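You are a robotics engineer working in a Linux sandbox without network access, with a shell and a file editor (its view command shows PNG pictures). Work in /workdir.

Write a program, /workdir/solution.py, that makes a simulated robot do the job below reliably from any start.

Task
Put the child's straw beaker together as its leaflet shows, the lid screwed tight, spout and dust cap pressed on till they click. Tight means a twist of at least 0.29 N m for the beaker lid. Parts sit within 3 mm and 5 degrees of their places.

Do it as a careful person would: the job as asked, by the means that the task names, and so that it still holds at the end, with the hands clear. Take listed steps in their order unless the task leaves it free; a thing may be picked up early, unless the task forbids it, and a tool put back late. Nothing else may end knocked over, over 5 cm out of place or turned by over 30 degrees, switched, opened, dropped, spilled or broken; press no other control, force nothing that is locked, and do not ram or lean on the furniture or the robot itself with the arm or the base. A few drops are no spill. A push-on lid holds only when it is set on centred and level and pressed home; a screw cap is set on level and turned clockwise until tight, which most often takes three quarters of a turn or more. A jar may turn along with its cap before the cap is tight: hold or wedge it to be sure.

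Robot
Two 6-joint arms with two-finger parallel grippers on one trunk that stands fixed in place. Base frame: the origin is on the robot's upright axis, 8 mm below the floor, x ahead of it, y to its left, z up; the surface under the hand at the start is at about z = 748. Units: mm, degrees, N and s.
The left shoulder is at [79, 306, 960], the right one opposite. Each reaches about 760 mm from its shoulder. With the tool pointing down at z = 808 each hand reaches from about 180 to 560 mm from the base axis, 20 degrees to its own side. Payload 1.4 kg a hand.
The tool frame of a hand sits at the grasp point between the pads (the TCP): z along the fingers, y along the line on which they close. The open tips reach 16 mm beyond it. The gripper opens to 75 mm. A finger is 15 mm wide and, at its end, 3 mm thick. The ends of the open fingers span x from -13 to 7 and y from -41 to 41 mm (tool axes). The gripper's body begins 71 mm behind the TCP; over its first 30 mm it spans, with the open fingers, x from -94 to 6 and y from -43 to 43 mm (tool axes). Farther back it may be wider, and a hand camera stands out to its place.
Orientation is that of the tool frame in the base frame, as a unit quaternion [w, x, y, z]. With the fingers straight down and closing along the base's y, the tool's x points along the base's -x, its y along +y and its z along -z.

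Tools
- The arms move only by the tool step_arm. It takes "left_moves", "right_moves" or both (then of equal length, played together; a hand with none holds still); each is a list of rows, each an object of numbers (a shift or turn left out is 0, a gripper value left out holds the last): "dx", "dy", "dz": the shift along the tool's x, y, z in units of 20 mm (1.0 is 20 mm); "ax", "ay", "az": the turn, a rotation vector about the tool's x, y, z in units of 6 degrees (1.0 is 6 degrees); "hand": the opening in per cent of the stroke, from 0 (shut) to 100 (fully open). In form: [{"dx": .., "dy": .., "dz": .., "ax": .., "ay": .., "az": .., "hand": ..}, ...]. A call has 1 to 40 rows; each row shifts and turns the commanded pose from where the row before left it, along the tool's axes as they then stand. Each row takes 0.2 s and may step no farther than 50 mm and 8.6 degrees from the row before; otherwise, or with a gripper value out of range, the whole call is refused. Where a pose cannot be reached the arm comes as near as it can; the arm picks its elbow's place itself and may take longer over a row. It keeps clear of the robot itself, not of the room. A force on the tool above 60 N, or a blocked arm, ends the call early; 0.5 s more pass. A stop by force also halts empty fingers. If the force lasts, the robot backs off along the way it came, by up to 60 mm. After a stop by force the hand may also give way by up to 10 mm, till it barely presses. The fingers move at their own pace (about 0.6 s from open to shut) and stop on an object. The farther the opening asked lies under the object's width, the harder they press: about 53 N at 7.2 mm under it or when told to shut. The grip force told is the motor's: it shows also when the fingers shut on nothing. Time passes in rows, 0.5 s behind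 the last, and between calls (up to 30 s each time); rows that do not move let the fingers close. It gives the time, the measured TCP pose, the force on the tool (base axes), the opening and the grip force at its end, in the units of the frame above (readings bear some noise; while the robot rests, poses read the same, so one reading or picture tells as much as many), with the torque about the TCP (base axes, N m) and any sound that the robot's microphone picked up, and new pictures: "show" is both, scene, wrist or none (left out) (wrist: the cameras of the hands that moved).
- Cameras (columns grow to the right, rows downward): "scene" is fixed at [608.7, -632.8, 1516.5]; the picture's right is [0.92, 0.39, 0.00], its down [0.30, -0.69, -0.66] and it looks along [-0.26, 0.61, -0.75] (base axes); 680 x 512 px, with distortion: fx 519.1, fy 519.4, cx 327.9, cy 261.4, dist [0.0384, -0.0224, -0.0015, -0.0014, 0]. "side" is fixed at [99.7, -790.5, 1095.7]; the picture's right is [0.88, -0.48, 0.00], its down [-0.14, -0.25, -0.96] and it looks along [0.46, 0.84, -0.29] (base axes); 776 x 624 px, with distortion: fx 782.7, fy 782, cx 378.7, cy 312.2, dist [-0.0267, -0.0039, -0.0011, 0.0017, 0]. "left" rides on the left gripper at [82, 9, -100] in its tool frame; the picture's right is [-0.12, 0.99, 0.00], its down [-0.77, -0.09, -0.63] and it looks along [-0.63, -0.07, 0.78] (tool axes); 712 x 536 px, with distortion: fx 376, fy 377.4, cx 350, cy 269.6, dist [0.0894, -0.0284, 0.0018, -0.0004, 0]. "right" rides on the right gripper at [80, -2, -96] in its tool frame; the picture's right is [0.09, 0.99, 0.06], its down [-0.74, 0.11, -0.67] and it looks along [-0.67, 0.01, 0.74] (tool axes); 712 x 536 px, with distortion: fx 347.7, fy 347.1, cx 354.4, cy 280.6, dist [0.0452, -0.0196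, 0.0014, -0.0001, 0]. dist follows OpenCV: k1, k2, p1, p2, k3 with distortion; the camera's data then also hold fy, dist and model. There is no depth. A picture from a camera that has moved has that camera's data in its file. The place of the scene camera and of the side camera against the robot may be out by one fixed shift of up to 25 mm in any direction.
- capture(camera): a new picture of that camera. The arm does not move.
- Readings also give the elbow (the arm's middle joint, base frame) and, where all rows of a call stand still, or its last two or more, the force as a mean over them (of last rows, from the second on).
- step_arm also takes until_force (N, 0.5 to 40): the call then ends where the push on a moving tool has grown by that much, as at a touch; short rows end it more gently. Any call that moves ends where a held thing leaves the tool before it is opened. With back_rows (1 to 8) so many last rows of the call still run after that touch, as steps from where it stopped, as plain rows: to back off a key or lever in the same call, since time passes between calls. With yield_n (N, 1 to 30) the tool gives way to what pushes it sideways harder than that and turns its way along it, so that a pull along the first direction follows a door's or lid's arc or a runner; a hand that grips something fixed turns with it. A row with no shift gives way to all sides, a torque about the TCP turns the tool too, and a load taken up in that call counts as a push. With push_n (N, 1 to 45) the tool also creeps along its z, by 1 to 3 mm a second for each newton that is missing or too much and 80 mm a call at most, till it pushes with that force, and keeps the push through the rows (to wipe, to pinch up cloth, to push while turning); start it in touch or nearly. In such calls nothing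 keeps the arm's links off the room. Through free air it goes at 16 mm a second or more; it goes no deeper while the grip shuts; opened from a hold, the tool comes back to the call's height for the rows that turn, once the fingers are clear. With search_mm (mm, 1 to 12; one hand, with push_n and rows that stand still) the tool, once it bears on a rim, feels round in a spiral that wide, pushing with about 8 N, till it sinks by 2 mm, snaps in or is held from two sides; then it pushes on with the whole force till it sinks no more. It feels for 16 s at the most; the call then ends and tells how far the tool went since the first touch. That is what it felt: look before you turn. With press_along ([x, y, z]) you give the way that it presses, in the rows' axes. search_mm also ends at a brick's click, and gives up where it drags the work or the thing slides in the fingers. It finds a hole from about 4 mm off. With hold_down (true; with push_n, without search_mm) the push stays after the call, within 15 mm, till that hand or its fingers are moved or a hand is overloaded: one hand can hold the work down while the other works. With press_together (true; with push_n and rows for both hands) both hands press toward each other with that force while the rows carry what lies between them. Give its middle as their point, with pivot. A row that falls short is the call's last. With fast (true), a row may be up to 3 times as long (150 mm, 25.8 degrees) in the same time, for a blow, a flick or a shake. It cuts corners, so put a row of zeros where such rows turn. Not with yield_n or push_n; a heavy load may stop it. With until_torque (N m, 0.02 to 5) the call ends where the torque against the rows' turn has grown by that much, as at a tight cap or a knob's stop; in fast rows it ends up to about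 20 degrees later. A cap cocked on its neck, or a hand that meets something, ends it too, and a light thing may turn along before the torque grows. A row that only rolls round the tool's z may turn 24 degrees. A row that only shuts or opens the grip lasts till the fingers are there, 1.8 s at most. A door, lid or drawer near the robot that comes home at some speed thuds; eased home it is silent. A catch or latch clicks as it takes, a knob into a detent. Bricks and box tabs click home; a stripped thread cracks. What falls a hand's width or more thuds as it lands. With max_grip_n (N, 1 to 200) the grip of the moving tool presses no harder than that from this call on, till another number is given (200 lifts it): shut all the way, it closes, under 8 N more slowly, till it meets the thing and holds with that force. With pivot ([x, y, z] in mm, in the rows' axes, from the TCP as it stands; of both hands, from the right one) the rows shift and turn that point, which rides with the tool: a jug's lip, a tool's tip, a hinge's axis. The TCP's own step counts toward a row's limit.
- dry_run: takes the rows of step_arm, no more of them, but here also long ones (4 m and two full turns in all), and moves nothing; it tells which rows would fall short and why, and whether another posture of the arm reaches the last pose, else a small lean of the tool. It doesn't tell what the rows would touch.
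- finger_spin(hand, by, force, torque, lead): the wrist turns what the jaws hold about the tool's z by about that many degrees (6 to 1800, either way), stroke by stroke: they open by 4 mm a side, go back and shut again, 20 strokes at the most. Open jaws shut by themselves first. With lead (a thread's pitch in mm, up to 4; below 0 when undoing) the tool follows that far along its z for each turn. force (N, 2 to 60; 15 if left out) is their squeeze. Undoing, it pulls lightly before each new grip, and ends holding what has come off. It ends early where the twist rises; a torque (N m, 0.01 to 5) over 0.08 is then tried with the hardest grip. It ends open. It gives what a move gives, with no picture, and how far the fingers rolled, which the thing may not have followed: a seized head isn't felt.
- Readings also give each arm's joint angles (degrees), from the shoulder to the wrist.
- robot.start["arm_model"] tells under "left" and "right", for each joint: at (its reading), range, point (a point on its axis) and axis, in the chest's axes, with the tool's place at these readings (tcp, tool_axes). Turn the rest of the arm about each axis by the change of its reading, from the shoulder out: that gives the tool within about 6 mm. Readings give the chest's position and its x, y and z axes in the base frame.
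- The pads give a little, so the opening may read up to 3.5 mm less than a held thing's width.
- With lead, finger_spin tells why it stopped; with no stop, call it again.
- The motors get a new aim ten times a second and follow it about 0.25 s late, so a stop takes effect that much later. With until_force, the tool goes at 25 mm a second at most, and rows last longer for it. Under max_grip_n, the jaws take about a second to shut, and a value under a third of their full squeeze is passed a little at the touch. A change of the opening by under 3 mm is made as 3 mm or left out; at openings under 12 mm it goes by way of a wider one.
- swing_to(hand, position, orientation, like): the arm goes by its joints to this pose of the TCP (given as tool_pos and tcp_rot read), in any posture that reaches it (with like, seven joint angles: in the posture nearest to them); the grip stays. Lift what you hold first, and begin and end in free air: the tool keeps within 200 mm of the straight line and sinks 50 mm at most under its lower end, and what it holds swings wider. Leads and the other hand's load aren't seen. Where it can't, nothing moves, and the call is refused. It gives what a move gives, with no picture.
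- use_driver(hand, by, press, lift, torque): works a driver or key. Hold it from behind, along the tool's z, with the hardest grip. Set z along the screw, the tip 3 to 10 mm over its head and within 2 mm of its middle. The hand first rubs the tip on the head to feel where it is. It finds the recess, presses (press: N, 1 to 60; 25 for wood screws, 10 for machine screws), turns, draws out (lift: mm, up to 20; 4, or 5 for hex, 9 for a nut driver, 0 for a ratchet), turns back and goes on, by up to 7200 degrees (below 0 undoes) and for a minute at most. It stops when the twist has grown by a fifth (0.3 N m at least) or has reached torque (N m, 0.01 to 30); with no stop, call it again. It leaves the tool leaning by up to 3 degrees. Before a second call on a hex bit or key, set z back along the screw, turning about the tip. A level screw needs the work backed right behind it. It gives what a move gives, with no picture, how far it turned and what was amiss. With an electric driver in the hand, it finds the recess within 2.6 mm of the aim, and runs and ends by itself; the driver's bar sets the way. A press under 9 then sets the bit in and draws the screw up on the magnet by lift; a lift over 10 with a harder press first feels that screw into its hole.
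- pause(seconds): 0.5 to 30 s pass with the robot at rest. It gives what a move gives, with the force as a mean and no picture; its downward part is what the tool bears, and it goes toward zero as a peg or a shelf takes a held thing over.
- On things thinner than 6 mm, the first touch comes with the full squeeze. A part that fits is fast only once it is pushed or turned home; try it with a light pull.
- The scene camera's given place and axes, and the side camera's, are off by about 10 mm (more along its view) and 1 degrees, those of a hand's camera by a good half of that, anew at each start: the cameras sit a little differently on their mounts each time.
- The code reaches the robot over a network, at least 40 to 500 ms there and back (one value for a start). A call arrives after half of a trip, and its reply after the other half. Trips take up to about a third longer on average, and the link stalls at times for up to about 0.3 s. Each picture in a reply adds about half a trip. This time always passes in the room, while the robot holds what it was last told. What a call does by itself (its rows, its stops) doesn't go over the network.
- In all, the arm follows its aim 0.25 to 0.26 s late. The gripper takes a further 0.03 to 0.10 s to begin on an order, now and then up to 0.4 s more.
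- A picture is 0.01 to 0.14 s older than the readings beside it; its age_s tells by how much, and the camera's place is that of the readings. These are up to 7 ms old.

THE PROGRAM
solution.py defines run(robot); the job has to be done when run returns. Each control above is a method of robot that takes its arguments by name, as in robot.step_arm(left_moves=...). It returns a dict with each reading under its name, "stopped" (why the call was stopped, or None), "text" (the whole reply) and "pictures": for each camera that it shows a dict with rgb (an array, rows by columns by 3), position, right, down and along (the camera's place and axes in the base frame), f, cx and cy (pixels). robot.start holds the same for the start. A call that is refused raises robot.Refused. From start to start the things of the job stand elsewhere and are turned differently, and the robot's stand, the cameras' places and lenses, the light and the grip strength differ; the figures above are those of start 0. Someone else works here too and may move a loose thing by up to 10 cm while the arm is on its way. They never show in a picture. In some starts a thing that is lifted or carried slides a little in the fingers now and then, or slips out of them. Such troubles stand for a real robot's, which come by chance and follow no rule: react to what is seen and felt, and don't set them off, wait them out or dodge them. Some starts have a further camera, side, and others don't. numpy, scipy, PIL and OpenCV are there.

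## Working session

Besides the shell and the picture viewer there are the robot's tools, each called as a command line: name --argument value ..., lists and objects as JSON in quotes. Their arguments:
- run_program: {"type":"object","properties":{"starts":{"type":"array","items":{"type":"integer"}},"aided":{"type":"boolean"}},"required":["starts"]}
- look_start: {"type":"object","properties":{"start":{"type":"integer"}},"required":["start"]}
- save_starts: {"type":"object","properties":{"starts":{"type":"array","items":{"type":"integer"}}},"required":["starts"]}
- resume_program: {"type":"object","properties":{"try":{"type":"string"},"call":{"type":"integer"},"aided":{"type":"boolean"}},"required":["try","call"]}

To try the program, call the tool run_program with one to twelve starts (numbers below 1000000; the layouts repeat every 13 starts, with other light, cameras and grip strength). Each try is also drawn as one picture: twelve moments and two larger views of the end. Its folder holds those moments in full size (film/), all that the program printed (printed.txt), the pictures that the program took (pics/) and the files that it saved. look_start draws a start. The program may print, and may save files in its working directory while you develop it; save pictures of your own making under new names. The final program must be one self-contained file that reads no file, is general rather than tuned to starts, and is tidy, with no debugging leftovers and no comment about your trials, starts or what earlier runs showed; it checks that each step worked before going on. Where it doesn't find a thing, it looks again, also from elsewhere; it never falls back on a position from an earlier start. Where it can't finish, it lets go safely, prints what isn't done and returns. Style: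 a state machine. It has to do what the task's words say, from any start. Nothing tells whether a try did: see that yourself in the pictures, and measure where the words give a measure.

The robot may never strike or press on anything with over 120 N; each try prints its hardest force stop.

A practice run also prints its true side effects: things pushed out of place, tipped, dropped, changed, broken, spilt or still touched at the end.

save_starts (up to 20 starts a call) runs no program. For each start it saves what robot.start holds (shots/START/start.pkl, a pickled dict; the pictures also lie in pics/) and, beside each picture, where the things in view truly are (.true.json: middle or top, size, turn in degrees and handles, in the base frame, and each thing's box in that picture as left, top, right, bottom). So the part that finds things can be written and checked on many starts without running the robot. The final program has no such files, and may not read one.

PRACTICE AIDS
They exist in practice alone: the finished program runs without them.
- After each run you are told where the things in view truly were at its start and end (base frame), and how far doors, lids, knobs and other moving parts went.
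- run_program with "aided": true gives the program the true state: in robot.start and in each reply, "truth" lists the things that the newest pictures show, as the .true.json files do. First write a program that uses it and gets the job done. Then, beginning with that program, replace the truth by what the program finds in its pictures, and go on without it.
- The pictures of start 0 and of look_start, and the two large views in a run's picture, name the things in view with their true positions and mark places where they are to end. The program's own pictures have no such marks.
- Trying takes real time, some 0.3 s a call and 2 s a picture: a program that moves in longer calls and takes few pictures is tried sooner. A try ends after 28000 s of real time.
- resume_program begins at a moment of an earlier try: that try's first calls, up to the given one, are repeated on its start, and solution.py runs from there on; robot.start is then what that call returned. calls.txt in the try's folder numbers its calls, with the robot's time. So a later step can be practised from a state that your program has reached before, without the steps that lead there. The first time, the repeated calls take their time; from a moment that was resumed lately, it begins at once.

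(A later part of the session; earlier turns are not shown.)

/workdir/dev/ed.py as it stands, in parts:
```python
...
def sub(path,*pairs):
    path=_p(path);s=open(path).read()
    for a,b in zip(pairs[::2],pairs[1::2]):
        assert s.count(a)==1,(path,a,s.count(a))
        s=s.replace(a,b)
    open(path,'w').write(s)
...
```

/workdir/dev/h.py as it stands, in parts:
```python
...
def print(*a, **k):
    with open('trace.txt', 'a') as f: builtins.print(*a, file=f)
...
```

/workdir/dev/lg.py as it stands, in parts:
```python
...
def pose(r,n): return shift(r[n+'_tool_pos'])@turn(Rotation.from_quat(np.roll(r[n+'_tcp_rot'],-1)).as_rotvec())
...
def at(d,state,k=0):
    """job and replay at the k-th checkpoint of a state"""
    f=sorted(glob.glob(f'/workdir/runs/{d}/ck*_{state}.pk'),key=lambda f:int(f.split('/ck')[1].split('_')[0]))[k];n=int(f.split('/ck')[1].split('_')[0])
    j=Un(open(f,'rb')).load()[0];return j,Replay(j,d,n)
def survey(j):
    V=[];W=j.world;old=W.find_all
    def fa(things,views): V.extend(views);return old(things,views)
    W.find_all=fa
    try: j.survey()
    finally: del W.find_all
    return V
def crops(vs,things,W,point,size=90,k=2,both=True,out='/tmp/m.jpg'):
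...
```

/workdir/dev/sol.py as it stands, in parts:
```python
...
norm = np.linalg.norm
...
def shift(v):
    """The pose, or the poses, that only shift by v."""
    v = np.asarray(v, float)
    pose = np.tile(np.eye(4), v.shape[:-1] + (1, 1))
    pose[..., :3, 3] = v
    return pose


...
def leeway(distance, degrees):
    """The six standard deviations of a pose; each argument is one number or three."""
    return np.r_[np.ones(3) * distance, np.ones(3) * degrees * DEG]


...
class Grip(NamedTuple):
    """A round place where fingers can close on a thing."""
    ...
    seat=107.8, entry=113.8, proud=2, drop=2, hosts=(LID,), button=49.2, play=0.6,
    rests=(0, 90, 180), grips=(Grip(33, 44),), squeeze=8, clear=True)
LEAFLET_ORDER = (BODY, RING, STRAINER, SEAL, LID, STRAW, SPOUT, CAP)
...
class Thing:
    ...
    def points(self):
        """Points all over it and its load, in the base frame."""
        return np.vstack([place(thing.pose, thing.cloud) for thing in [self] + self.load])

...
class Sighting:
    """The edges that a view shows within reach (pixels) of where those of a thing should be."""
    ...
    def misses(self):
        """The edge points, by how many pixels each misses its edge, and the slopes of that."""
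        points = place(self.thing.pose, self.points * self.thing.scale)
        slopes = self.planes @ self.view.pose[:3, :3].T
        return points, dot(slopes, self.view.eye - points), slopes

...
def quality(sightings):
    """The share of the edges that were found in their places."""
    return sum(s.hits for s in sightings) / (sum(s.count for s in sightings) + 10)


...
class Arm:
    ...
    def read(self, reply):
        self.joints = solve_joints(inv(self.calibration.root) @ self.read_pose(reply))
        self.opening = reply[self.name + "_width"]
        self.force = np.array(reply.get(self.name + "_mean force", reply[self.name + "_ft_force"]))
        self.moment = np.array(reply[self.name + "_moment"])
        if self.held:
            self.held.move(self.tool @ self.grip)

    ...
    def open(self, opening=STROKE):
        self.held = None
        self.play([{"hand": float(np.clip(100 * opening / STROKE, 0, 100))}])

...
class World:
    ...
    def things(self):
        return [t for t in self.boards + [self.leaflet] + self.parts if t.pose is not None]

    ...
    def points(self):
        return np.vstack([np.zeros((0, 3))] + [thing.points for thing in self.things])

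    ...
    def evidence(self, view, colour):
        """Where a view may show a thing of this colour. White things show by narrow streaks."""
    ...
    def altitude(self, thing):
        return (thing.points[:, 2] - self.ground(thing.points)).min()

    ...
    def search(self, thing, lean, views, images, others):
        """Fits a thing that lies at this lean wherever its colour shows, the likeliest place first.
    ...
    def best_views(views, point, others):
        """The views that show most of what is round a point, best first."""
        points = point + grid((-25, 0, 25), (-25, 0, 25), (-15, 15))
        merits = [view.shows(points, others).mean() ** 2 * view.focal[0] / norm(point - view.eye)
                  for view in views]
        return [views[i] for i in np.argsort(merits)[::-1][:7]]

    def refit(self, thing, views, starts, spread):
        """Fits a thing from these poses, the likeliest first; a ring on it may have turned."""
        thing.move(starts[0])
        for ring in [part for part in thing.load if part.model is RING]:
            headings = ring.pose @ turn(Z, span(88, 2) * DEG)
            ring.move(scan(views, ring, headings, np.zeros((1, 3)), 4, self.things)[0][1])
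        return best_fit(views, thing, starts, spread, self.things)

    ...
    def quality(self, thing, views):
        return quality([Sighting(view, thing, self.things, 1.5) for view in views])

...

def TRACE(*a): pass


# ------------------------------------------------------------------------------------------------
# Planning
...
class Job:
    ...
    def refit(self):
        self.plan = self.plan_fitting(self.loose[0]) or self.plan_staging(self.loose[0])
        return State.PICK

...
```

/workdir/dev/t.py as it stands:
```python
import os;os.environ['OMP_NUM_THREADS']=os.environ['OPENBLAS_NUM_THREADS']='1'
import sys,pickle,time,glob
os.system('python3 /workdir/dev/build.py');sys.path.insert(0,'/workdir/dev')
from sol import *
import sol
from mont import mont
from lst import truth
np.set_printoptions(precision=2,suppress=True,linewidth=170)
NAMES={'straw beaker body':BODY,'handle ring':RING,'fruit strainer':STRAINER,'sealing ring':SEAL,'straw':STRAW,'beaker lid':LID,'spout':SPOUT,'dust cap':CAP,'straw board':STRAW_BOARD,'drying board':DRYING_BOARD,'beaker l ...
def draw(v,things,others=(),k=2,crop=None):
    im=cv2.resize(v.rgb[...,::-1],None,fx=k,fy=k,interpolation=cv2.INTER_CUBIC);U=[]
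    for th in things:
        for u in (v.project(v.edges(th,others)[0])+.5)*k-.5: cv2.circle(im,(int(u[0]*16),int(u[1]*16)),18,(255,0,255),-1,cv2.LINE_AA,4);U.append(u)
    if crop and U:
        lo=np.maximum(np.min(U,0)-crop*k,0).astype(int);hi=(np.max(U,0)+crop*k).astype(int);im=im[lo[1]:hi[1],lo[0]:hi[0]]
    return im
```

```bash
cd /workdir && cat dev/ed.py && python3 - <<'E'
import sys;sys.path.insert(0,'dev')
from ed import *
sub('b','grips=(Grip(33, 44),), squeeze=8, clear=True)','grips=(Grip(44, 44, depth=7),), squeeze=14, clear=True)')
E
cat > dev/build.py <<'E'
import glob,sys,re
s=''.join(open(f).read() for f in sorted(glob.glob('/workdir/src/*.py')))
open('/workdir/dev/sol.py','w').write(s)
if sys.argv[1:]==['final']:
    s=s.replace('def TRACE(*a): pass\n\n\n','')
    s=re.sub(r'^ *TRACE\(.*\n','',s,flags=re.M);assert 'TRACE' not in s
    open('/workdir/solution.py','w').write(s)
elif len(sys.argv)>1:
    open('/workdir/solution.py','w').write(s+''.join(open(f).read() for f in sys.argv[1:]))
E
tail -c 120 src/e_world.py | od -c | tail -4; cat dev/st.py; grep -E "found|SETBACK" runs/035_start38/trace.txt | cut -c1-120
```

```text
import glob
def _p(p): return glob.glob(f'/workdir/src/{p}_*.py')[0] if len(p)==1 else p
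def sub(path,*pairs):
    path=_p(path);s=open(path).read()
    for a,b in zip(pairs[::2],pairs[1::2]):
        assert s.count(a)==1,(path,a,s.count(a))
        s=s.replace(a,b)
    open(path,'w').write(s)
def cut(path,a,b,new):
    path=_p(path);s=open(path).read();i=s.index(a);j=s.index(b,i+1) if b else len(s)
    open(path,'w').write(s[:i]+new+s[j:])
0000120           r   e   t   u   r   n       m   e   r   i   t   s  \n
0000140  \n  \n   d   e   f       T   R   A   C   E   (   *   a   )   :
0000160       p   a   s   s  \n  \n  \n
0000170
#!/usr/bin/env python3
"""compact statistics of runs: python3 dev/st.py 029"""
import sys,glob,re,numpy as np
for d in sorted(glob.glob(f'/workdir/runs/{sys.argv[1]}*'),key=lambda d:(d.split('_')[0],int(d.split('start')[1]))):
    try: T=open(d+'/trace.txt').read().splitlines()
    except FileNotFoundError: continue
    out=[];low={}
    for l in T:
        w=l.split()
        v=[float(x) for x in re.findall(r'-?\d+\.\d*',l)]
        if l.startswith('=='):
            st=w[4]
            if st=='PICK':
                m=re.search(r'PICK (.*) (left|right) cost (\d+) pitch (\d+)',l);out.append(f"| {w[1]} {m[1].split()[-1][:4] if 'seal' not in m[1] else 'seal'} {m[2][0]} c{m[3]} p{m[4]}" if m else '| PICK?')
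            elif st in('SCREW','TIGHTEN','PRESS','PUT_DOWN','INSPECT','REFIT'): out.append(st[:3].lower())
        elif l.startswith('SETBACK'): out.append('<<'+l[8:70]+'>>')
        elif len(w)>1 and w[1]=='relative':
            if v[2]<3.5: out.append(f"d{np.hypot(*v[:2]):.1f},{v[2]:.0f}"+('!' if v[2]>-1.6 else ''))
            elif v[2]<16: out.append('h')
        elif len(w)>1 and w[1]=='sink' and v[2]>4: out.append(f'BIND{v[2]:.0f}')
        elif len(w)>1 and w[1]=='seated': out.append(f"s{np.hypot(*v[:2]):.1f},{v[2]:.1f}"+(f",t{np.hypot(*v[3:5]):.0f}" if np.hypot(*v[3:5])>2 else ''))
        elif len(w)>1 and w[1]=='twists': out.append(f"tw{len(v)}:{v[-1]}")
        elif len(w)>1 and w[1]=='push': out.append(w[2])
        elif w[0]=='!': out.append('!'+re.sub(r"[{}']|heard: |'heard': ",'',' '.join(w[2:]))[:20])
        elif len(w)>1 and w[1] in('track','compare'):
            q=min(v[:1] if w[1]=='track' else v[:2])
            if q<.45: low[w[0]]=f"{w[0]}{w[1][0]}{w[2][:3]}{q:.2f}"
    print(d.split('/')[-1],' '.join(out),'LOW',' '.join(list(low.values())[:8]),'\n')
    found beaker body 0.76 (array([496.4, -80.6, 737.5]), 0)
    found handle ring 0.74 (array([651.4, 188. , 739.9]), 5)
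    found sealing ring 0.8 (array([456.2, 124.9, 753.3]), 3)
    found lid 0.72 (array([ 377.7, -365.4,  744.9]), 1)
    found spout 0.75 (array([ 431.2, -296.4,  756.5]), 91)
    found dust cap 0.48 None
    found fruit strainer 0.75 (array([500.4, 282.4, 744.7]), 1)
    found straw 0.65 (array([ 527.9, -370. ,  744.7]), 0)
SETBACK 415 CHOOSE (6): the dust cap isn't found
    found beaker body 0.72 (array([401.5, -57.6, 737.6]), 0)
    found dust cap 0.59 (array([ 463.2, -477.5,  737.2]), 0)
```

```bash
cd /workdir && cat src/c_vision.py
```

```text
# ------------------------------------------------------------------------------------------------
# Vision
# ------------------------------------------------------------------------------------------------

OPPONENT = np.array([[.33, .34, .33], [.8, -.8, 0], [-.4, -.4, .8]], np.float32).T
# Hue and its tolerance in degrees, then least and most chroma, in the plane of log R/G, log B/G.
HUES = {"yellow": (279, 22, .45, 9), "green": (218, 30, .3, 9), "blue": (142, 35, .32, 9),
        "pale blue": (136, 50, .07, .42), "red": (353, 32, .45, 9)}


def ramp(values, middle, width):
    return np.clip((values - middle) / width + 0.5, 0, 1)


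def sample(image, pixels, cell=1):
    """An image's values at rows of pixels; the image is cell times coarser than they are."""
    spots = ((pixels + 0.5) / cell - 0.5).clip(-9, 9999).astype(np.float32)
    return cv2.remap(image, spots, None, cv2.INTER_LINEAR)


class View:
    """A picture, freed of lens distortion, and the pose of its camera.

    white is the colour that the camera gives to white things. A hand's camera comes with the
    arm's calibration and posture; hands are the hands as they stood.
    """

    def __init__(self, picture, white, hands=(), calibration=None, posture=None):
        self.focal = np.array([picture["f"], picture.get("fy", picture["f"])])
        self.centre = np.array([picture["cx"], picture["cy"]])
        self.size = np.array(picture["rgb"].shape[1::-1])
        lens = np.r_[np.c_[np.diag(self.focal), self.centre], [Z]]
        source, _ = cv2.initUndistortRectifyMap(lens, np.array(picture.get("dist", [0.0] * 5)),
                                                None, lens, self.size, cv2.CV_32FC2)
        self.rgb = cv2.remap(picture["rgb"], source, None, cv2.INTER_CUBIC,
                             borderMode=cv2.BORDER_REPLICATE)
        self.valid = ((source > 3) & (source < self.size - 4)).all(2).astype(np.uint8)
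        self.white, self.hands = white, list(hands)
        self.calibration, self.posture = calibration, posture
        self.pose = self.told = camera_pose(picture)
        self.maps = {}
        self.reset()

    @property
    def eye(self):
        return self.pose[:3, 3]

    def reset(self):
        self.pose = self.calibration.camera(*self.posture)[0] if self.calibration else self.told

    def expect(self, problem):
        if self.calibration:
            pose, slopes, scatter = self.calibration.camera(*self.posture)
            problem.add(offset(pose, self.pose), {self: np.eye(6), self.calibration: -slopes},
                        scatter if self.calibration in problem.unknowns else leeway(2, 0.3))
        else:
            problem.add(offset(self.told, self.pose), {self: np.eye(6)}, leeway(16, 0.9))

    def nudge(self, step):
        self.pose = nudged(self.pose, step)

    @property
    def tool(self):
        """The pose of the tool that carries the camera."""
        return self.pose @ inv(self.calibration.mount)

    def project(self, points):
        local = (points - self.eye) @ self.pose[:3, :3]
        return local[..., :2] / np.maximum(local[..., 2:], 1e-3) * self.focal + self.centre

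    def across(self, normals):
        """The directions that the normals of edges have in the picture."""
        return unit(normals @ self.pose[:3, :2])

    def shows(self, points, others=()):
        """Which points lie in the picture, with neither a hand nor one of the others in front."""
        pixels = self.project(points)
        shown = ((pixels > 3) & (pixels < self.size - 4)).all(1)
        shown[shown] = self.valid[tuple(pixels[shown, ::-1].astype(int).T)]
        if self.calibration and self.hands:
            self.hands[0].pose = self.tool
        for thing in self.hands + list(others):
            shown[shown] = ~thing.hides(self.eye, points[shown])
        return shown

    def edges(self, thing, others):
        points, normals, outline = thing.edges(self.eye)
        shown = self.shows(points, [other for other in others if other is not thing])
        return points[shown], normals[shown], outline[shown]

    def coarse(self, cell):
        small = cv2.resize(self.rgb, None, fx=1 / cell, fy=1 / cell, interpolation=cv2.INTER_AREA)
        return cv2.GaussianBlur(small.astype(np.float32), (0, 0), 0.7)

    def tint(self, colour):
        """How well each cell of two pixels has this colour."""
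        if colour not in self.maps:
            rgb = self.coarse(2) / self.white
            rgb = rgb / np.percentile(rgb, 92) + 0.04
            hue = np.log(rgb[..., 0] / rgb[..., 1]) + 1j * np.log(rgb[..., 2] / rgb[..., 1])
            if colour in HUES:
                angle, tolerance, least, most = HUES[colour]
                away = np.abs(np.angle(hue * np.exp(-1j * angle * DEG))) / DEG
                tint = (ramp(away, tolerance, -12) * ramp(np.abs(hue), least, least / 2)
                        * ramp(np.abs(hue), most, -0.2) * ramp(rgb.max(2), 0.22, 0.1))
            elif colour == "white":
                tint = ramp(np.abs(hue), 0.1, -0.08) * ramp(rgb.mean(2), 0.5, 0.2)
            elif colour == "dark":
                tint = ramp(rgb.mean(2), 0.4, -0.3)
            else:
                tint = ramp(rgb[..., 0], 0.75, 0.7)
            self.maps[colour] = tint.astype(np.float32)
        return self.maps[colour]

    def grain(self, cell):
        """The direction of the edge in each cell, as harmonics of its angle."""
        if cell not in self.maps:
            image = self.coarse(cell) @ OPPONENT
            slope = (cv2.Sobel(image, -1, 1, 0) + 1j * cv2.Sobel(image, -1, 0, 1)) / 8
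            power = (np.abs(slope) ** 2).sum(2)
            double = (slope ** 2).sum(2) / (power + 1e-6)
            around = cv2.dilate(power, np.ones((5, 5)))
            strength = power / (0.7 * power + 0.3 * around + (0.015 * (image[..., 0] + 30)) ** 2)
            grain = (harmonics(double) * strength[..., None]).astype(np.float32)
            self.maps[cell] = 1.3 * cv2.GaussianBlur(grain, (0, 0), 0.9)
        return self.maps[cell]

    def match(self, thing, shifts, step, others):
        """The summed evidence for the thing at each shift, and the number of points asked."""
        points, normals, outline = self.edges(thing, others)
        count = len(points)
        if count < 12:
            return np.zeros(len(shifts)), 0
        few = np.linspace(0, count - 1, min(count, 70)).astype(int)
        pixels = self.project(points[few] + shifts[:, None])
        across, outline = self.across(normals[few]), outline[few]
        blur = step * self.focal[0] / norm(thing.middle - self.eye)
        cell = 2 ** int(np.clip(np.round(np.log2(blur / 2)), 1, 3))
        wanted = harmonics((across @ [1, 1j]) ** 2) / 2
        score = dot(sample(self.grain(cell), pixels, cell), wanted).mean(1)
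        if thing.model.colour != "any" and outline.any():
            inside, outside = (sample(self.tint(thing.model.colour),
                                      pixels[:, outline] + way * cell * across[outline], 2).mean(1)
                               for way in (-1.2, 1.5))
            score += 0.5 * inside - 0.3 * outside - 0.3
        return score * count, count

    def contrast(self, pixels, across, ticks):
        """How fast the colour changes at each tick of a line across each pixel."""
        lines = pixels[:, None] + ticks[:, None] * across[:, None]
        along = across[:, None, ::-1] * [1.2, -1.2]
        strips = np.mean([sample(self.rgb, (lines + k * along).clip(0, self.size - 1))
                          for k in (-1, 0, 1)], 0, np.float32)
        strips = cv2.GaussianBlur(strips, (7, 1), 1.2) @ OPPONENT
        return norm(np.gradient(strips, 0.5, axis=1), axis=2) / (strips[..., 0] + 30)

    @cached_property
    def noise(self):
        pixels = grid(span(0.4, 0.05), span(0.4, 0.05)) * self.size + self.centre
        return 2.5 * np.median(self.contrast(pixels, circle(len(pixels))[:, :2], span(5, 0.5)))

    def probe(self, pixels, across, reach, colour, outline):
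        """How far across each pixel the likeliest edge lies, and how clear it is.

        On a thing's outline, an edge is the likelier the more surely its colour ends there.
        """
        ticks = span(np.ceil(2.5 * reach) + 2, 0.5)
        contrast = self.contrast(pixels, across, ticks)
        before, here, after, ticks = (contrast[:, 1:-3], contrast[:, 2:-2], contrast[:, 3:-1],
                                      ticks[2:-2])
        peaks = np.maximum(here - self.noise, 0) * ((here >= before) & (here > after))
        merit = peaks / (peaks + 0.05) * np.exp(-0.3 * (ticks / reach) ** 2)
        if colour != "any":
            inside, outside = (sample(self.tint(colour), pixels[:, None] + (ticks[:, None] + way)
                                      * across[:, None], 2) for way in (-2.5, 2.5))
            merit[outline] *= ((0.15 + inside) * (1 - 0.7 * outside))[outline]
        best = np.arange(len(pixels)), merit.argmax(1)
        refined = ticks + 0.25 * ((before - after) / (before - 2 * here + after - 1e-9)).clip(-1, 1)
        return refined[best], peaks[best] / (peaks[best] + 0.012)


def harmonics(double):
    return np.stack([double.real, double.imag, (double ** 2).real, (double ** 2).imag], -1)


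class Sighting:
    """The edges that a view shows within reach (pixels) of where those of a thing should be."""

    def __init__(self, view, thing, others, reach):
        self.view, self.thing = view, thing
        points, normals, outline = view.edges(thing, others)
        self.points, self.count = thing.local(points), len(points)
        self.planes, self.clarity, self.coloured = normals, np.zeros(0), 1.0
        if self.count == 0:
            return
        pixels, across = view.project(points), view.across(normals)
        found, self.clarity = view.probe(pixels, across, reach, thing.model.colour, outline)
        depth = (points - view.eye) @ view.pose[:3, 2:3]
        self.planes = np.c_[across * view.focal, dot(across, view.centre - pixels) - found] / depth
        if thing.model.rests and outline.any():
            inside = (pixels - 3 * across)[None, outline]
            self.coloured = sample(view.tint(thing.model.colour), inside, 2).mean()

    def misses(self):
        """The edge points, by how many pixels each misses its edge, and the slopes of that."""
        points = place(self.thing.pose, self.points * self.thing.scale)
        slopes = self.planes @ self.view.pose[:3, :3].T
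        return points, dot(slopes, self.view.eye - points), slopes

    @property
    def hits(self):
        near = np.exp(-0.5 * (self.misses()[1] / 0.9) ** 2)
        return self.clarity @ near * min(1.0, 0.4 + self.coloured)

    def add_to(self, problem, reach):
        points, miss, slopes = self.misses()

        def moving(pose):
            return np.c_[slopes, np.cross(points - pose[:3, 3], slopes)]

        thing = self.thing
        blocks = {self.view: -moving(self.view.pose), thing: moving(thing.pose),
                  thing.table: np.c_[0 * miss, dot(slopes, points - thing.pose[:3, 3])]}
        if thing.carrier:
            blocks[thing.carrier] = moving(thing.carrier.pose)
        doubt = (1 + (miss / (0.6 * reach)) ** 2) / np.sqrt(self.clarity + 1e-9)
        problem.add(miss, blocks, max(1.0, 0.5 * reach) * doubt)


def quality(sightings):
    """The share of the edges that were found in their places."""
    return sum(s.hits for s in sightings) / (sum(s.count for s in sightings) + 10)


def adjust(sightings, unknowns, reach):
    """Moves the unknowns by one step toward agreement with the sightings."""
    problem = Problem(unknowns)
    for unknown in unknowns:
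        unknown.expect(problem)
    for sighting in sightings:
        sighting.add_to(problem, reach)
    for unknown, step in problem.solve().items():
        unknown.nudge(step)
    return problem


def fit(views, things, unknowns, others, reaches=(4, 3, 2, 1.5, 1, 1)):
    """Fits the unknowns to the edges of the things, taking ever nearer ones."""
    for reach in reaches:
        sightings = [Sighting(view, thing, others, reach) for view in views for thing in things]
        adjust(sightings, unknowns, 2 * reach)
        adjust(sightings, unknowns, reach)
    return sightings


def scan(views, thing, poses, shifts, step, others):
    """Tries a thing at each pose with each shift; gives (score, pose) for each, best first."""
    results, parts = [], [thing] + [part for part in thing.load if part.model is not RING]
    for pose in poses:
        thing.move(pose)
        sums, counts = zip(*[view.match(part, shifts, step, others + parts)
                             for view in views for part in parts])
        scores = sum(sums) / (sum(counts) + 20)
        results.append((scores.max(), shift(shifts[scores.argmax()]) @ pose))
    return sorted(results, key=lambda result: -result[0])


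def best_fit(views, thing, poses, spread, others):
    """Fits a thing from each pose, leaves it where it fits best and gives the quality."""
    results = []
    for pose in poses:
        thing.assume(pose, spread)
        sightings = fit(views, [thing] + thing.load, [thing], others)
        results.append((quality(sightings), thing.pose))
    merit, pose = max(results, key=lambda result: result[0])
    thing.assume(pose, spread)
    return merit
```

```bash
cd /workdir && python3 dev/build.py && cat > dev/x.py <<'E'
from lg import *
j,R=at('035_start38','SURVEY',0);V=survey(j);W=j.world;c=W.parts[-1]
oth=[t for t in W.things if t is not c]
P=shift([463.2,-477.5,737.2]);near=W.best_views(V,P[:3,3]+25*Z,oth)
print(W.refit(c,near,[P],leeway(5,12)),c.pose[:3,3],W.altitude(c),[round(W.quality(c,[v]),2) for v in near])
crops(near,[c],W,c.middle,70,3)
im=[W.evidence(v,'pale blue') for v in V]
for r in W.search(c,0,V,im,oth): print(r and (round(r[0],2),r[1][:3,3].round()),end=' ')
E
cd dev && time python3 x.py
```

```text
0.5441816824026866 [ 463.64 -477.83  737.19] -0.24135388657725798 [np.float64(0.58), np.float64(0.21), np.float64(0.55), np.float64(0.49), np.float64(0.48), np.float64(0.57), np.float64(0.58)]
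(np.float64(0.47), array([ 462., -477.,  737.])) None None None None None None None None None None None None None None None None None None 
real	1m33.841s
user	1m13.005s
sys	0m2.707s
```

View /tmp/m.jpg

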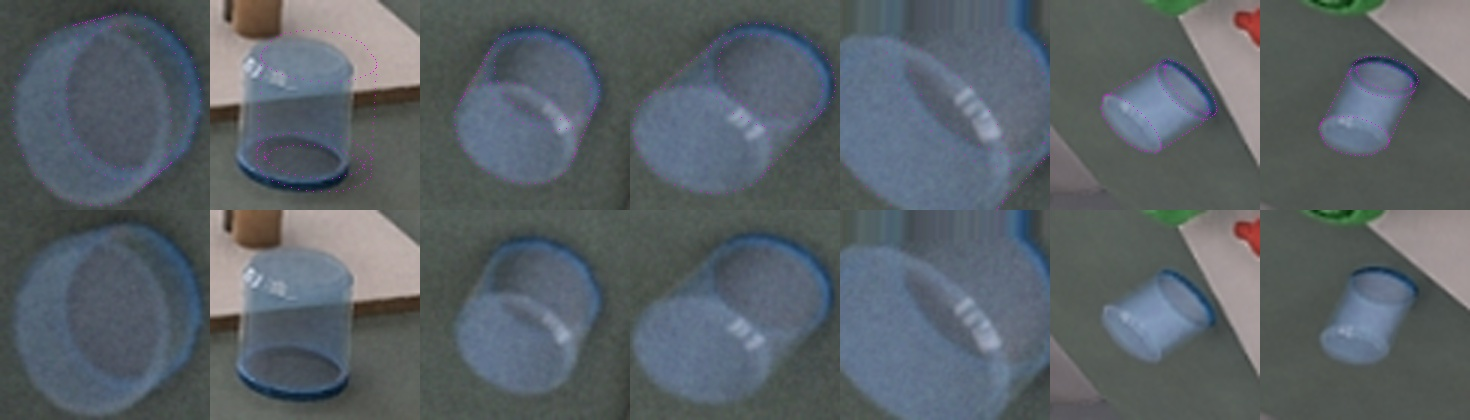

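```bash
cd /workdir && for n in "dust cap" straw "fruit strainer" "handle ring" "sealing ring" spout lid; do echo $n $(grep -h "found $n " runs/03[045]_*/trace.txt | sed "s/.*found $n //" | cut -d' ' -f1 | sort | head -12); done; cat > dev/x.py <<'E'
from lg import *
j,R=at('035_start38','SURVEY',0);V=survey(j);W=j.world;c=W.parts[-1]
oth=[t for t in W.things if t is not c]
P=shift([463.2,-477.5,737.2]);near=W.best_views(V,P[:3,3]+25*Z,oth)
W.refit(c,near,[P],leeway(5,12));o=[]
for v in near:
    s=Sighting(v,c,oth,1);h=s.clarity*np.exp(-.5*(s.misses()[1]/.9)**2)
    key=np.c_[norm(s.points[:,:2],axis=1),s.points[:,2]].round(1);key[~np.isin(key[:,1],[0,4.3,45,49.2]),1]=20
    print(round(s.coloured,2),round(v.noise,3),' '.join(f'{k}:{h[(key==k).all(1)].mean():.2f}({(key==k).all(1).sum()})' for k in np.unique(key,axis=0)))
print([(t.model.name[:5],round(W.quality(t,[V[-1]]),2),round(W.quality(t,[V[-2]]),2)) for t in W.things])
E
cd dev && python3 x.py | sed 's/np.float64//g'
```

```text
dust cap 0.48 0.48 0.48 0.48 0.55 0.56 0.56 0.56 0.56 0.57 0.57 0.57
straw 0.48 0.48 0.48 0.65 0.65 0.69 0.7 0.7 0.7 0.71 0.71 0.71
fruit strainer 0.58 0.6 0.6 0.63 0.64 0.65 0.65 0.65 0.66 0.66 0.67 0.69
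handle ring 0.66 0.67 0.67 0.68 0.68 0.69 0.69 0.69 0.69 0.69 0.69 0.69
sealing ring 0.48 0.49 0.59 0.71 0.73 0.74 0.74 0.74 0.74 0.75 0.76 0.76
spout 0.66 0.67 0.69 0.7 0.73 0.73 0.73 0.74 0.74 0.75 0.76 0.76
lid 0.55 0.62 0.72 0.72 0.72 0.72 0.74 0.74 0.75 0.76 0.76 0.76
0.95 0.022 [19.5  0. ]:0.58(25) [19.5  4.3]:0.59(18) [22. -0.]:0.78(20) [22.   4.3]:0.19(27) [22. 20.]:0.89(32) [22. 45.]:0.68(47)
0.69 0.015 [18.6 49.2]:0.16(16) [19.5 -0. ]:0.37(21) [19.5  4.3]:0.31(22) [19.5 20. ]:0.09(2) [21.1 20. ]:0.00(1) [21.2 20. ]:0.00(1) [22. -0.]:0.49(23) [22.   4.3]:0.28(24) [22. 20.]:0.13(32) [22. 45.]:0.12(29)
0.96 0.02 [19.5  0. ]:0.40(23) [19.5  4.3]:0.45(20) [22.  0.]:0.60(22) [22.   4.3]:0.31(25) [22. 20.]:0.83(32) [22. 45.]:0.80(47)
0.88 0.018 [18.6 49.2]:0.81(10) [19.4 20. ]:0.82(2) [19.5 -0. ]:0.20(22) [19.5  4.3]:0.49(21) [21.2 20. ]:0.77(2) [22.  0.]:0.54(22) [22.   4.3]:0.32(25) [22. 20.]:0.72(32) [22. 45.]:0.76(36)
0.9 0.021 [19.5  0. ]:0.28(18) [19.5  4.3]:0.52(11) [22.  0.]:0.53(11) [22.   4.3]:0.13(20) [22. 20.]:0.77(17) [22. 45.]:0.80(42)
0.94 0.009 [18.6 49.2]:0.83(17) [19.4 20. ]:0.91(1) [19.5 -0. ]:0.44(22) [19.5  4.3]:0.84(21) [19.5 20. ]:0.88(1) [21.2 20. ]:0.90(2) [22.  0.]:0.83(23) [22.   4.3]:0.61(24) [22. 20.]:0.36(32) [22. 45.]:0.62(28)
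0.96 0.009 [18.6 49.2]:0.80(16) [19.4 20. ]:0.88(2) [19.5 -0. ]:0.43(22) [19.5  4.3]:0.76(21) [21.1 20. ]:0.87(1) [21.2 20. ]:0.90(1) [22. -0.]:0.77(23) [22.   4.3]:0.54(24) [22. 20.]:0.46(32) [22. 45.]:0.66(29)
[('dryin', (0.27), (0.78)), ('straw', (0.49), (0.84)), ('leafl', (0.18), (0.64)), ('beake', (0.2), (0.74)), ('handl', (0.22), (0.76)), ('fruit', (0.26), (0.67)), ('seali', (0.08), (0.71)), ('lid', (0.49), (0.71)), ('straw', (0.34), (0.73)), ('spout', (0.19), (0.73)), ('dust ', (0.21), (0.64))]
```

```bash
cd /workdir && nproc && cat > dev/x.py <<'E'
from lg import *
d=sys.argv[1]
j,R=at(d,'SURVEY',0);V=survey(j);W=j.world
print(d,[(round(float(quality([Sighting(v,b,W.things,1.5) for b in W.boards])),2),round(float(quality([Sighting(v,b,W.boards+[W.leaflet],1.5) for b in W.boards])),2),round(float(quality([Sighting(v,b,W.things,1.5) for b in W.things[3:]])),2)) for v in V if not v.calibration])
E
cd dev && time (ls ../runs | grep -E "^03[45]_" | OMP_NUM_THREADS=1 xargs -P 4 -n1 python3 x.py)
```

```text
2
034_start27 [(0.78, 0.7, 0.7), (0.84, 0.76, 0.79)]
034_start18 [(0.85, 0.75, 0.8), (0.84, 0.76, 0.71)]
034_start22 [(0.81, 0.7, 0.72), (0.82, 0.7, 0.74)]
034_start28 [(0.81, 0.74, 0.79), (0.82, 0.68, 0.71)]
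034_start29 [(0.8, 0.75, 0.7), (0.77, 0.71, 0.71)]
034_start31 [(0.8, 0.73, 0.71), (0.81, 0.67, 0.72)]
034_start30 [(0.82, 0.73, 0.77), (0.82, 0.74, 0.75)]
034_start32 [(0.75, 0.67, 0.71), (0.85, 0.65, 0.78)]
Still running in the background as job /tmp/bash_jobs.1000/a3d92a9cc7c6 (pid 10355).Traceback (most recent call last):
  File "/workdir/dev/x.py", line 1, in <module>
    from lg import *
  File "/workdir/dev/lg.py", line 1, in <module>
    from t import *
  File "/workdir/dev/t.py", line 8, in <module>
    np.set_printoptions(precision=2,suppress=True,linewidth=170)
    ^^
NameError: name 'np' is not defined
```

```bash
cd /workdir && kill -- -$(cat /tmp/bash_jobs.1000/a3d92a9cc7c6/pid); cat src/a_geometry.py; awk 'length>100{print FILENAME":"FNR": "$0}' src/*.py; sed -n '300,316p' src/g_job.py
```

```text
"""Puts a child's straw beaker together with two soft arms.

The hand cameras measure everything by fitting models of the parts to the edges in their
pictures. A state machine (Job, at the end) takes the parts in the leaflet's order: it finds
one, picks it up, turns it over if need be, sets it on, makes it fast and checks the result.

Lengths are in mm and angles in radians. A pose is a 4 x 4 matrix.
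"""
import enum
import itertools
from collections import Counter
from contextlib import suppress
from dataclasses import dataclass, replace
from functools import cache, cached_property
from typing import NamedTuple

import cv2
import numpy as np
from scipy import ndimage
from scipy.spatial import ConvexHull, cKDTree
from scipy.spatial.transform import Rotation

# ------------------------------------------------------------------------------------------------
# Geometry
# ------------------------------------------------------------------------------------------------

DEG = np.pi / 180
X, Y, Z = np.eye(3)
DOWN = np.diag([-1.0, 1.0, -1.0, 1.0])
norm = np.linalg.norm
inv = np.linalg.inv


def unit(v):
    return v / (norm(v, axis=-1, keepdims=True) + 1e-12)


def dot(a, b):
    return (a * b).sum(-1)


def shift(v):
    """The pose, or the poses, that only shift by v."""
    v = np.asarray(v, float)
    pose = np.tile(np.eye(4), v.shape[:-1] + (1, 1))
    pose[..., :3, 3] = v
    return pose


def turn(axis, angle=1.0):
    """The pose, or the poses, that turn by the rotation vector axis * angle."""
    vector = np.asarray(angle, float)[..., None] * axis
    pose = shift(np.zeros_like(vector))
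    matrices = Rotation.from_rotvec(vector.reshape(-1, 3)).as_matrix()
    pose[..., :3, :3] = matrices.reshape(vector.shape + (3,))
    return pose


def about(point, rotation):
    """The same rotation, with its axis through the point."""
    return shift(point) @ rotation @ shift(-np.asarray(point))


def place(pose, points):
    """Points given in a pose's frame, in the outer frame."""
    return points @ np.swapaxes(pose[..., :3, :3], -1, -2) + pose[..., None, :3, 3]


def nudged(pose, step):
    """The pose shifted by step[:3] and turned about its origin by step[3:], in outer axes."""
    return shift(step[:3]) @ about(pose[:3, 3], turn(step[3:])) @ pose


def offset(pose, origin):
    """The step that nudges origin onto pose."""
    rotation = Rotation.from_matrix(pose[:3, :3] @ origin[:3, :3].T)
    return np.r_[pose[:3, 3] - origin[:3, 3], rotation.as_rotvec()]


def tilt(pose):
    """How far a pose's z axis leans from straight up."""
    return np.arccos(np.clip(pose[..., 2, 2], -1, 1))


def swing(source, target):
    """The least rotation that takes one direction onto another."""
    axis = np.cross(source, target)
    angle = np.arctan2(norm(axis), source @ target)
    return turn(unit(axis if norm(axis) > 1e-9 else np.cross(source, X + Y)), angle)


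def coaxial(pose, target):
    """The pose with the origin and the z axis of the target, but its own heading."""
    return shift(target[:3, 3]) @ swing(pose[:3, 2], target[:3, 2]) @ shift(-pose[:3, 3]) @ pose


def straight(start, end, step=10.0, angle=5 * DEG):
    """Evenly spaced poses on the straight way from start to end, without the start."""
    change = offset(end, start)
    count = int(max(norm(change[:3]) / step, norm(change[3:]) / angle)) + 1
    return np.array([nudged(start, change * (i + 1) / count) for i in range(count)])


def beads(line, spacing):
    """Evenly spread points on a polyline, and the number of the segment that each lies on."""
    line = np.asarray(line, float)
    steps = np.diff(line, axis=0)
    counts = (norm(steps, axis=1) / spacing).astype(int) + 1
    segment = np.repeat(np.arange(len(steps)), counts)
    share = np.concatenate([(np.arange(n) + 0.5) / n for n in counts])
    return line[segment] + steps[segment] * share[:, None], segment


def camera_pose(picture):
    """A camera's pose as read: x to the picture's right, y down it and z along the sight."""
    axes = Rotation.from_matrix(np.c_[picture["right"], picture["down"], picture["along"]])
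    return shift(picture["position"]) @ turn(axes.as_rotvec())


def leeway(distance, degrees):
    """The six standard deviations of a pose; each argument is one number or three."""
    return np.r_[np.ones(3) * distance, np.ones(3) * degrees * DEG]


def circle(count):
    """Evenly spread level unit vectors."""
    angles = np.arange(count) * 2 * np.pi / count
    return np.c_[np.cos(angles), np.sin(angles), np.zeros(count)]


def span(reach, step):
    return np.arange(-reach, reach + step / 2, step)


def grid(*axes):
    """All combinations of the axes' values, one a row."""
    return np.stack(np.meshgrid(*axes, indexing="ij"), -1).reshape(-1, len(axes)).astype(float)


class Problem:
    """A linear least-squares problem over some unknowns, each of which has several values."""

    def __init__(self, unknowns):
        self.unknowns = unknowns
        self.columns = {}
        self.terms = []
        self.size = 0
        self.inverse = None

    def add(self, error, slopes, spread):
        """Asks that the sum of slopes[unknown] @ step[unknown] be error.

        spread is the rows' covariance matrix, or their standard deviations.
        """
        slopes = {key: slope for key, slope in slopes.items() if key in self.unknowns}
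        if not slopes:
            return
        for key, slope in slopes.items():
            if key not in self.columns:
                self.columns[key] = self.size + np.arange(slope.shape[1])
                self.size += slope.shape[1]
        rows = np.hstack(list(slopes.values()))
        weighted = rows.T @ inv(spread) if np.ndim(spread) == 2 else rows.T / np.square(spread)
        columns = np.concatenate([self.columns[key] for key in slopes])
        self.terms.append((columns, weighted @ rows, weighted @ error))

    def solve(self):
        matrix, vector = 1e-6 * np.eye(self.size), np.zeros(self.size)
        for columns, block, part in self.terms:
            matrix[np.ix_(columns, columns)] += block
            vector[columns] += part
        self.inverse = inv(matrix)
        step = self.inverse @ vector
        return {key: step[columns] for key, columns in self.columns.items()}

    def covariance(self, key):
        block = self.inverse[np.ix_(self.columns[key], self.columns[key])]
        return (block + block.T) / 2


# ------------------------------------------------------------------------------------------------
# Kinematics
# ------------------------------------------------------------------------------------------------

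SIDES = {"left": 1, "right": -1}
SHOULDER_OFFSET, UPPER_ARM, FOREARM, WRIST = 20.0, 264.0, (245.0, 60.0), 74.0
TCP = np.array([44.0, 0.0, 166.3])
JOINT_AXES = (Z, Y, Y, Y, X, -Z)
JOINT_STEPS = ((0, 0, 0), (SHOULDER_OFFSET, 0, 0), (0, 0, UPPER_ARM), (FOREARM[0], 0, FOREARM[1]),
               (0, 0, -WRIST), (0, 0, 0))
JOINT_ZERO = DEG * np.array([0, 0, 90, 90, 0, 0])
JOINT_LOW = DEG * np.array([-110, -25, 19, -83, -82, -113])
JOINT_HIGH = DEG * np.array([110, 112, 165, 84.5, 82, 113])


def chain(joints):
    """The frames of the six joints and of the tool, from the arm's base."""
    joints = np.asarray(joints)
    frame, frames = np.eye(4), []
    for i, (step, axis) in enumerate(zip(JOINT_STEPS, JOINT_AXES)):
        frame = frame @ shift(step) @ turn(axis, joints[..., i] - JOINT_ZERO[i])
        frames.append(frame)
    return np.stack(frames + [frame @ DOWN @ shift(TCP)], -3)


def solve_joints(tool):
    """The joint angles, elbow up, for tool poses given from the arm's base.

    A pose too far away gives a stretched elbow, which lies outside the joints' range.
    """
    rotation = tool[..., :3, :3]
    wrist = tool[..., :3, 3] - rotation @ TCP
    yaw = np.arctan2(wrist[..., 1], wrist[..., 0])
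    local = turn(Z, -yaw)[..., :3, :3] @ rotation
    sway = np.arcsin(np.clip(local[..., 1, 2], -1, 1))
    pitch = np.arctan2(-local[..., 0, 2], -local[..., 2, 2])
    roll = np.arctan2(local[..., 1, 0], local[..., 1, 1])
    out = np.hypot(wrist[..., 0], wrist[..., 1]) - SHOULDER_OFFSET + WRIST * np.sin(pitch)
    up = wrist[..., 2] + WRIST * np.cos(pitch)
    fore = np.hypot(*FOREARM)
    cosine = (out ** 2 + up ** 2 - UPPER_ARM ** 2 - fore ** 2) / (2 * UPPER_ARM * fore)
    bend = np.arccos(np.clip(cosine, -1, 1))
    lift = np.arctan2(out, up) - np.arctan2(fore * np.sin(bend), UPPER_ARM + fore * np.cos(bend))
    elbow = bend + np.arctan2(FOREARM[1], FOREARM[0])
    return np.stack([yaw, lift, elbow, pitch + np.pi - lift - elbow, sway, roll], -1)


def hinge_slopes(axes, pivots, point):
    """How a frame at the point shifts and turns for a turn about each axis: 6 rows."""
    return np.vstack([np.cross(axes, point - pivots).T, np.transpose(axes)])


def joint_slopes(frames, point):
    axes = np.einsum("ijk,ik->ij", frames[:6, :3, :3], JOINT_AXES)
    return hinge_slopes(axes, frames[:6, :3, 3], point)


class Calibration:
    """How one arm and its camera differ from their readings, as learnt from pictures.

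    The values are, in turn: the shift and turn of the arm's base (6) and of the camera on its
    bracket (6), and for each joint its zero error, sag, play and two terms of gear ripple.
    """

    MEAN = np.r_[np.zeros(18), DEG * np.array([0, .05, .03, .4, .4, 0, -.14, 0, 0, 0, -.04, -.03]),
                 np.zeros(12)]
    SPREAD = np.r_[9, 4, 4, DEG * np.array([.3, 1, .1]), leeway(0.5, 0.3),
                   DEG * np.array([.6, .6, .6, 3, 3, 3.5, 1e-3, .03, .03, .25, .3, 1e-3]),
                   np.full(6, .03 * DEG), np.full(12, .12 * DEG)]
    SCATTER = DEG * np.array([.08, .05, .05, .1, .08, .05])
    LINK_WEIGHTS = np.array([0, 0, 12, 5, 7, 3, 3.5])

    def __init__(self, side, bracket):
        self.root = shift([60.0, 300.0 * side, 960.0])
        self.bracket = bracket
        self.values = self.expected = self.MEAN
        self.spread = self.SPREAD

    def expect(self, problem):
        problem.add(self.expected - self.values, {self: np.eye(len(self.values))}, self.spread)

    def nudge(self, step):
        self.values = self.values + step

    @property
    def base(self):
        return nudged(self.root, self.values[:6])

    @property
    def mount(self):
        """The camera's pose in the tool's frame."""
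        return nudged(np.eye(4), self.values[6:12]) @ self.bracket

    def causes(self, joints, sense):
        """What each kind of joint error is proportional to; sense is the way each last moved."""
        frames = chain(joints)
        places = frames[..., :3, 3]
        loads = []
        for i, axis in enumerate(JOINT_AXES):
            lever = self.LINK_WEIGHTS[i:] @ (places[..., i:, :] - places[..., i:i + 1, :]) / 1000
            loads.append(dot(np.cross(lever, -Z), frames[..., i, :3, :3] @ axis))
        ones = np.ones_like(joints)
        return np.stack([ones, np.stack(loads, -1), sense * ones, np.sin(2 * joints),
                         np.cos(2 * joints)], -2)

    def error(self, joints, sense=0.0):
        return (self.causes(joints, sense) * self.values[12:].reshape(5, 6)).sum(-2)

    def frames(self, joints, sense=0.0):
        """Where the joints and the tool truly are at these readings."""
        return self.base @ chain(joints + self.error(joints, sense))

    def tool(self, joints, sense=0.0):
        return self.frames(joints, sense)[..., 6, :, :]

    def joints(self, tool, sense=0.0):
        """The readings at which the tool truly has these poses."""
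        true = solve_joints(inv(self.base) @ tool)
        return true - self.error(true - self.values[12:18], sense)

    def camera(self, joints, sense):
        """The camera's expected pose, its slopes by the values, and its scatter."""
        frames = self.frames(joints, sense)
        pose = frames[6] @ self.mount
        eye, axes = pose[:3, 3], frames[6, :3, :3]
        by_joint = joint_slopes(frames, eye)
        slopes = [np.eye(6, 3), hinge_slopes(np.eye(3), frames[0, :3, 3], eye),
                  np.eye(6, 3) @ axes, hinge_slopes(axes.T, frames[6, :3, 3], eye)]
        slopes += [by_joint * cause for cause in self.causes(joints, sense)]
        floor = np.diag(leeway(0.2, 0.06) ** 2)
        return pose, np.hstack(slopes), (by_joint * self.SCATTER ** 2) @ by_joint.T + floor


src/d_arm.py:95:         for joints, step, force in zip(path, steps, np.linspace(self.push, push, len(path) + 1)[1:]):
src/e_world.py:25:     return [((i, j), np.array([MAP_X[i], MAP_Y[j], 0.0])) for i, j in zip(rows[best], columns[best])]
src/e_world.py:59:         spots = [host.pose[:3, 3] + host.pose[:3, 2] * (part.model.entry - host.model.seat) * host.scale
src/e_world.py:238:         """Looks for a loose thing where it was, then all over the table. Gives whether it is found."""
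src/f_planning.py:209:             joints = self.calibration.joints(np.stack([tools, tools @ BACK, shift(lift * Z) @ tools]))
src/f_planning.py:240:             return crowding(min(min(self.room(joints, opening), self.hand_gap(tool, opening, points))
src/f_planning.py:241:                                 for tool, joints in zip(way, self.calibration.joints(way))), 1.5, 10)
src/g_job.py:243:                 first = None if lean == 0 and part.model is STRAW else self.plan_move(part, pose @ spins)
src/g_job.py:617:         return ([f"the {self.body.load[-1].model.name} isn't {words[state]}" for state in self.pending]
        for stop in Planner(self.world, arm).way_to_lookout(mouth, [part, body] + body.load, sight):
            arm.travel(stop)

    def set_on(self):
        plan, arm, part = self.plan, self.plan.arm, self.plan.thing
        self.travel(arm, arm.calibration.joints(shift(plan.lift * Z) @ plan.place @ inv(arm.grip)))
        self.watch(self.world.partner(arm), part, arm)
        self.measure()
        for attempt in range(8):
            self.hover()
            if self.enter():
                break
            arm.dip(-HOVER)
            self.measure()
        else:
            raise Setback(f"the {part.model.name} doesn't go on")
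        self.sink()
```

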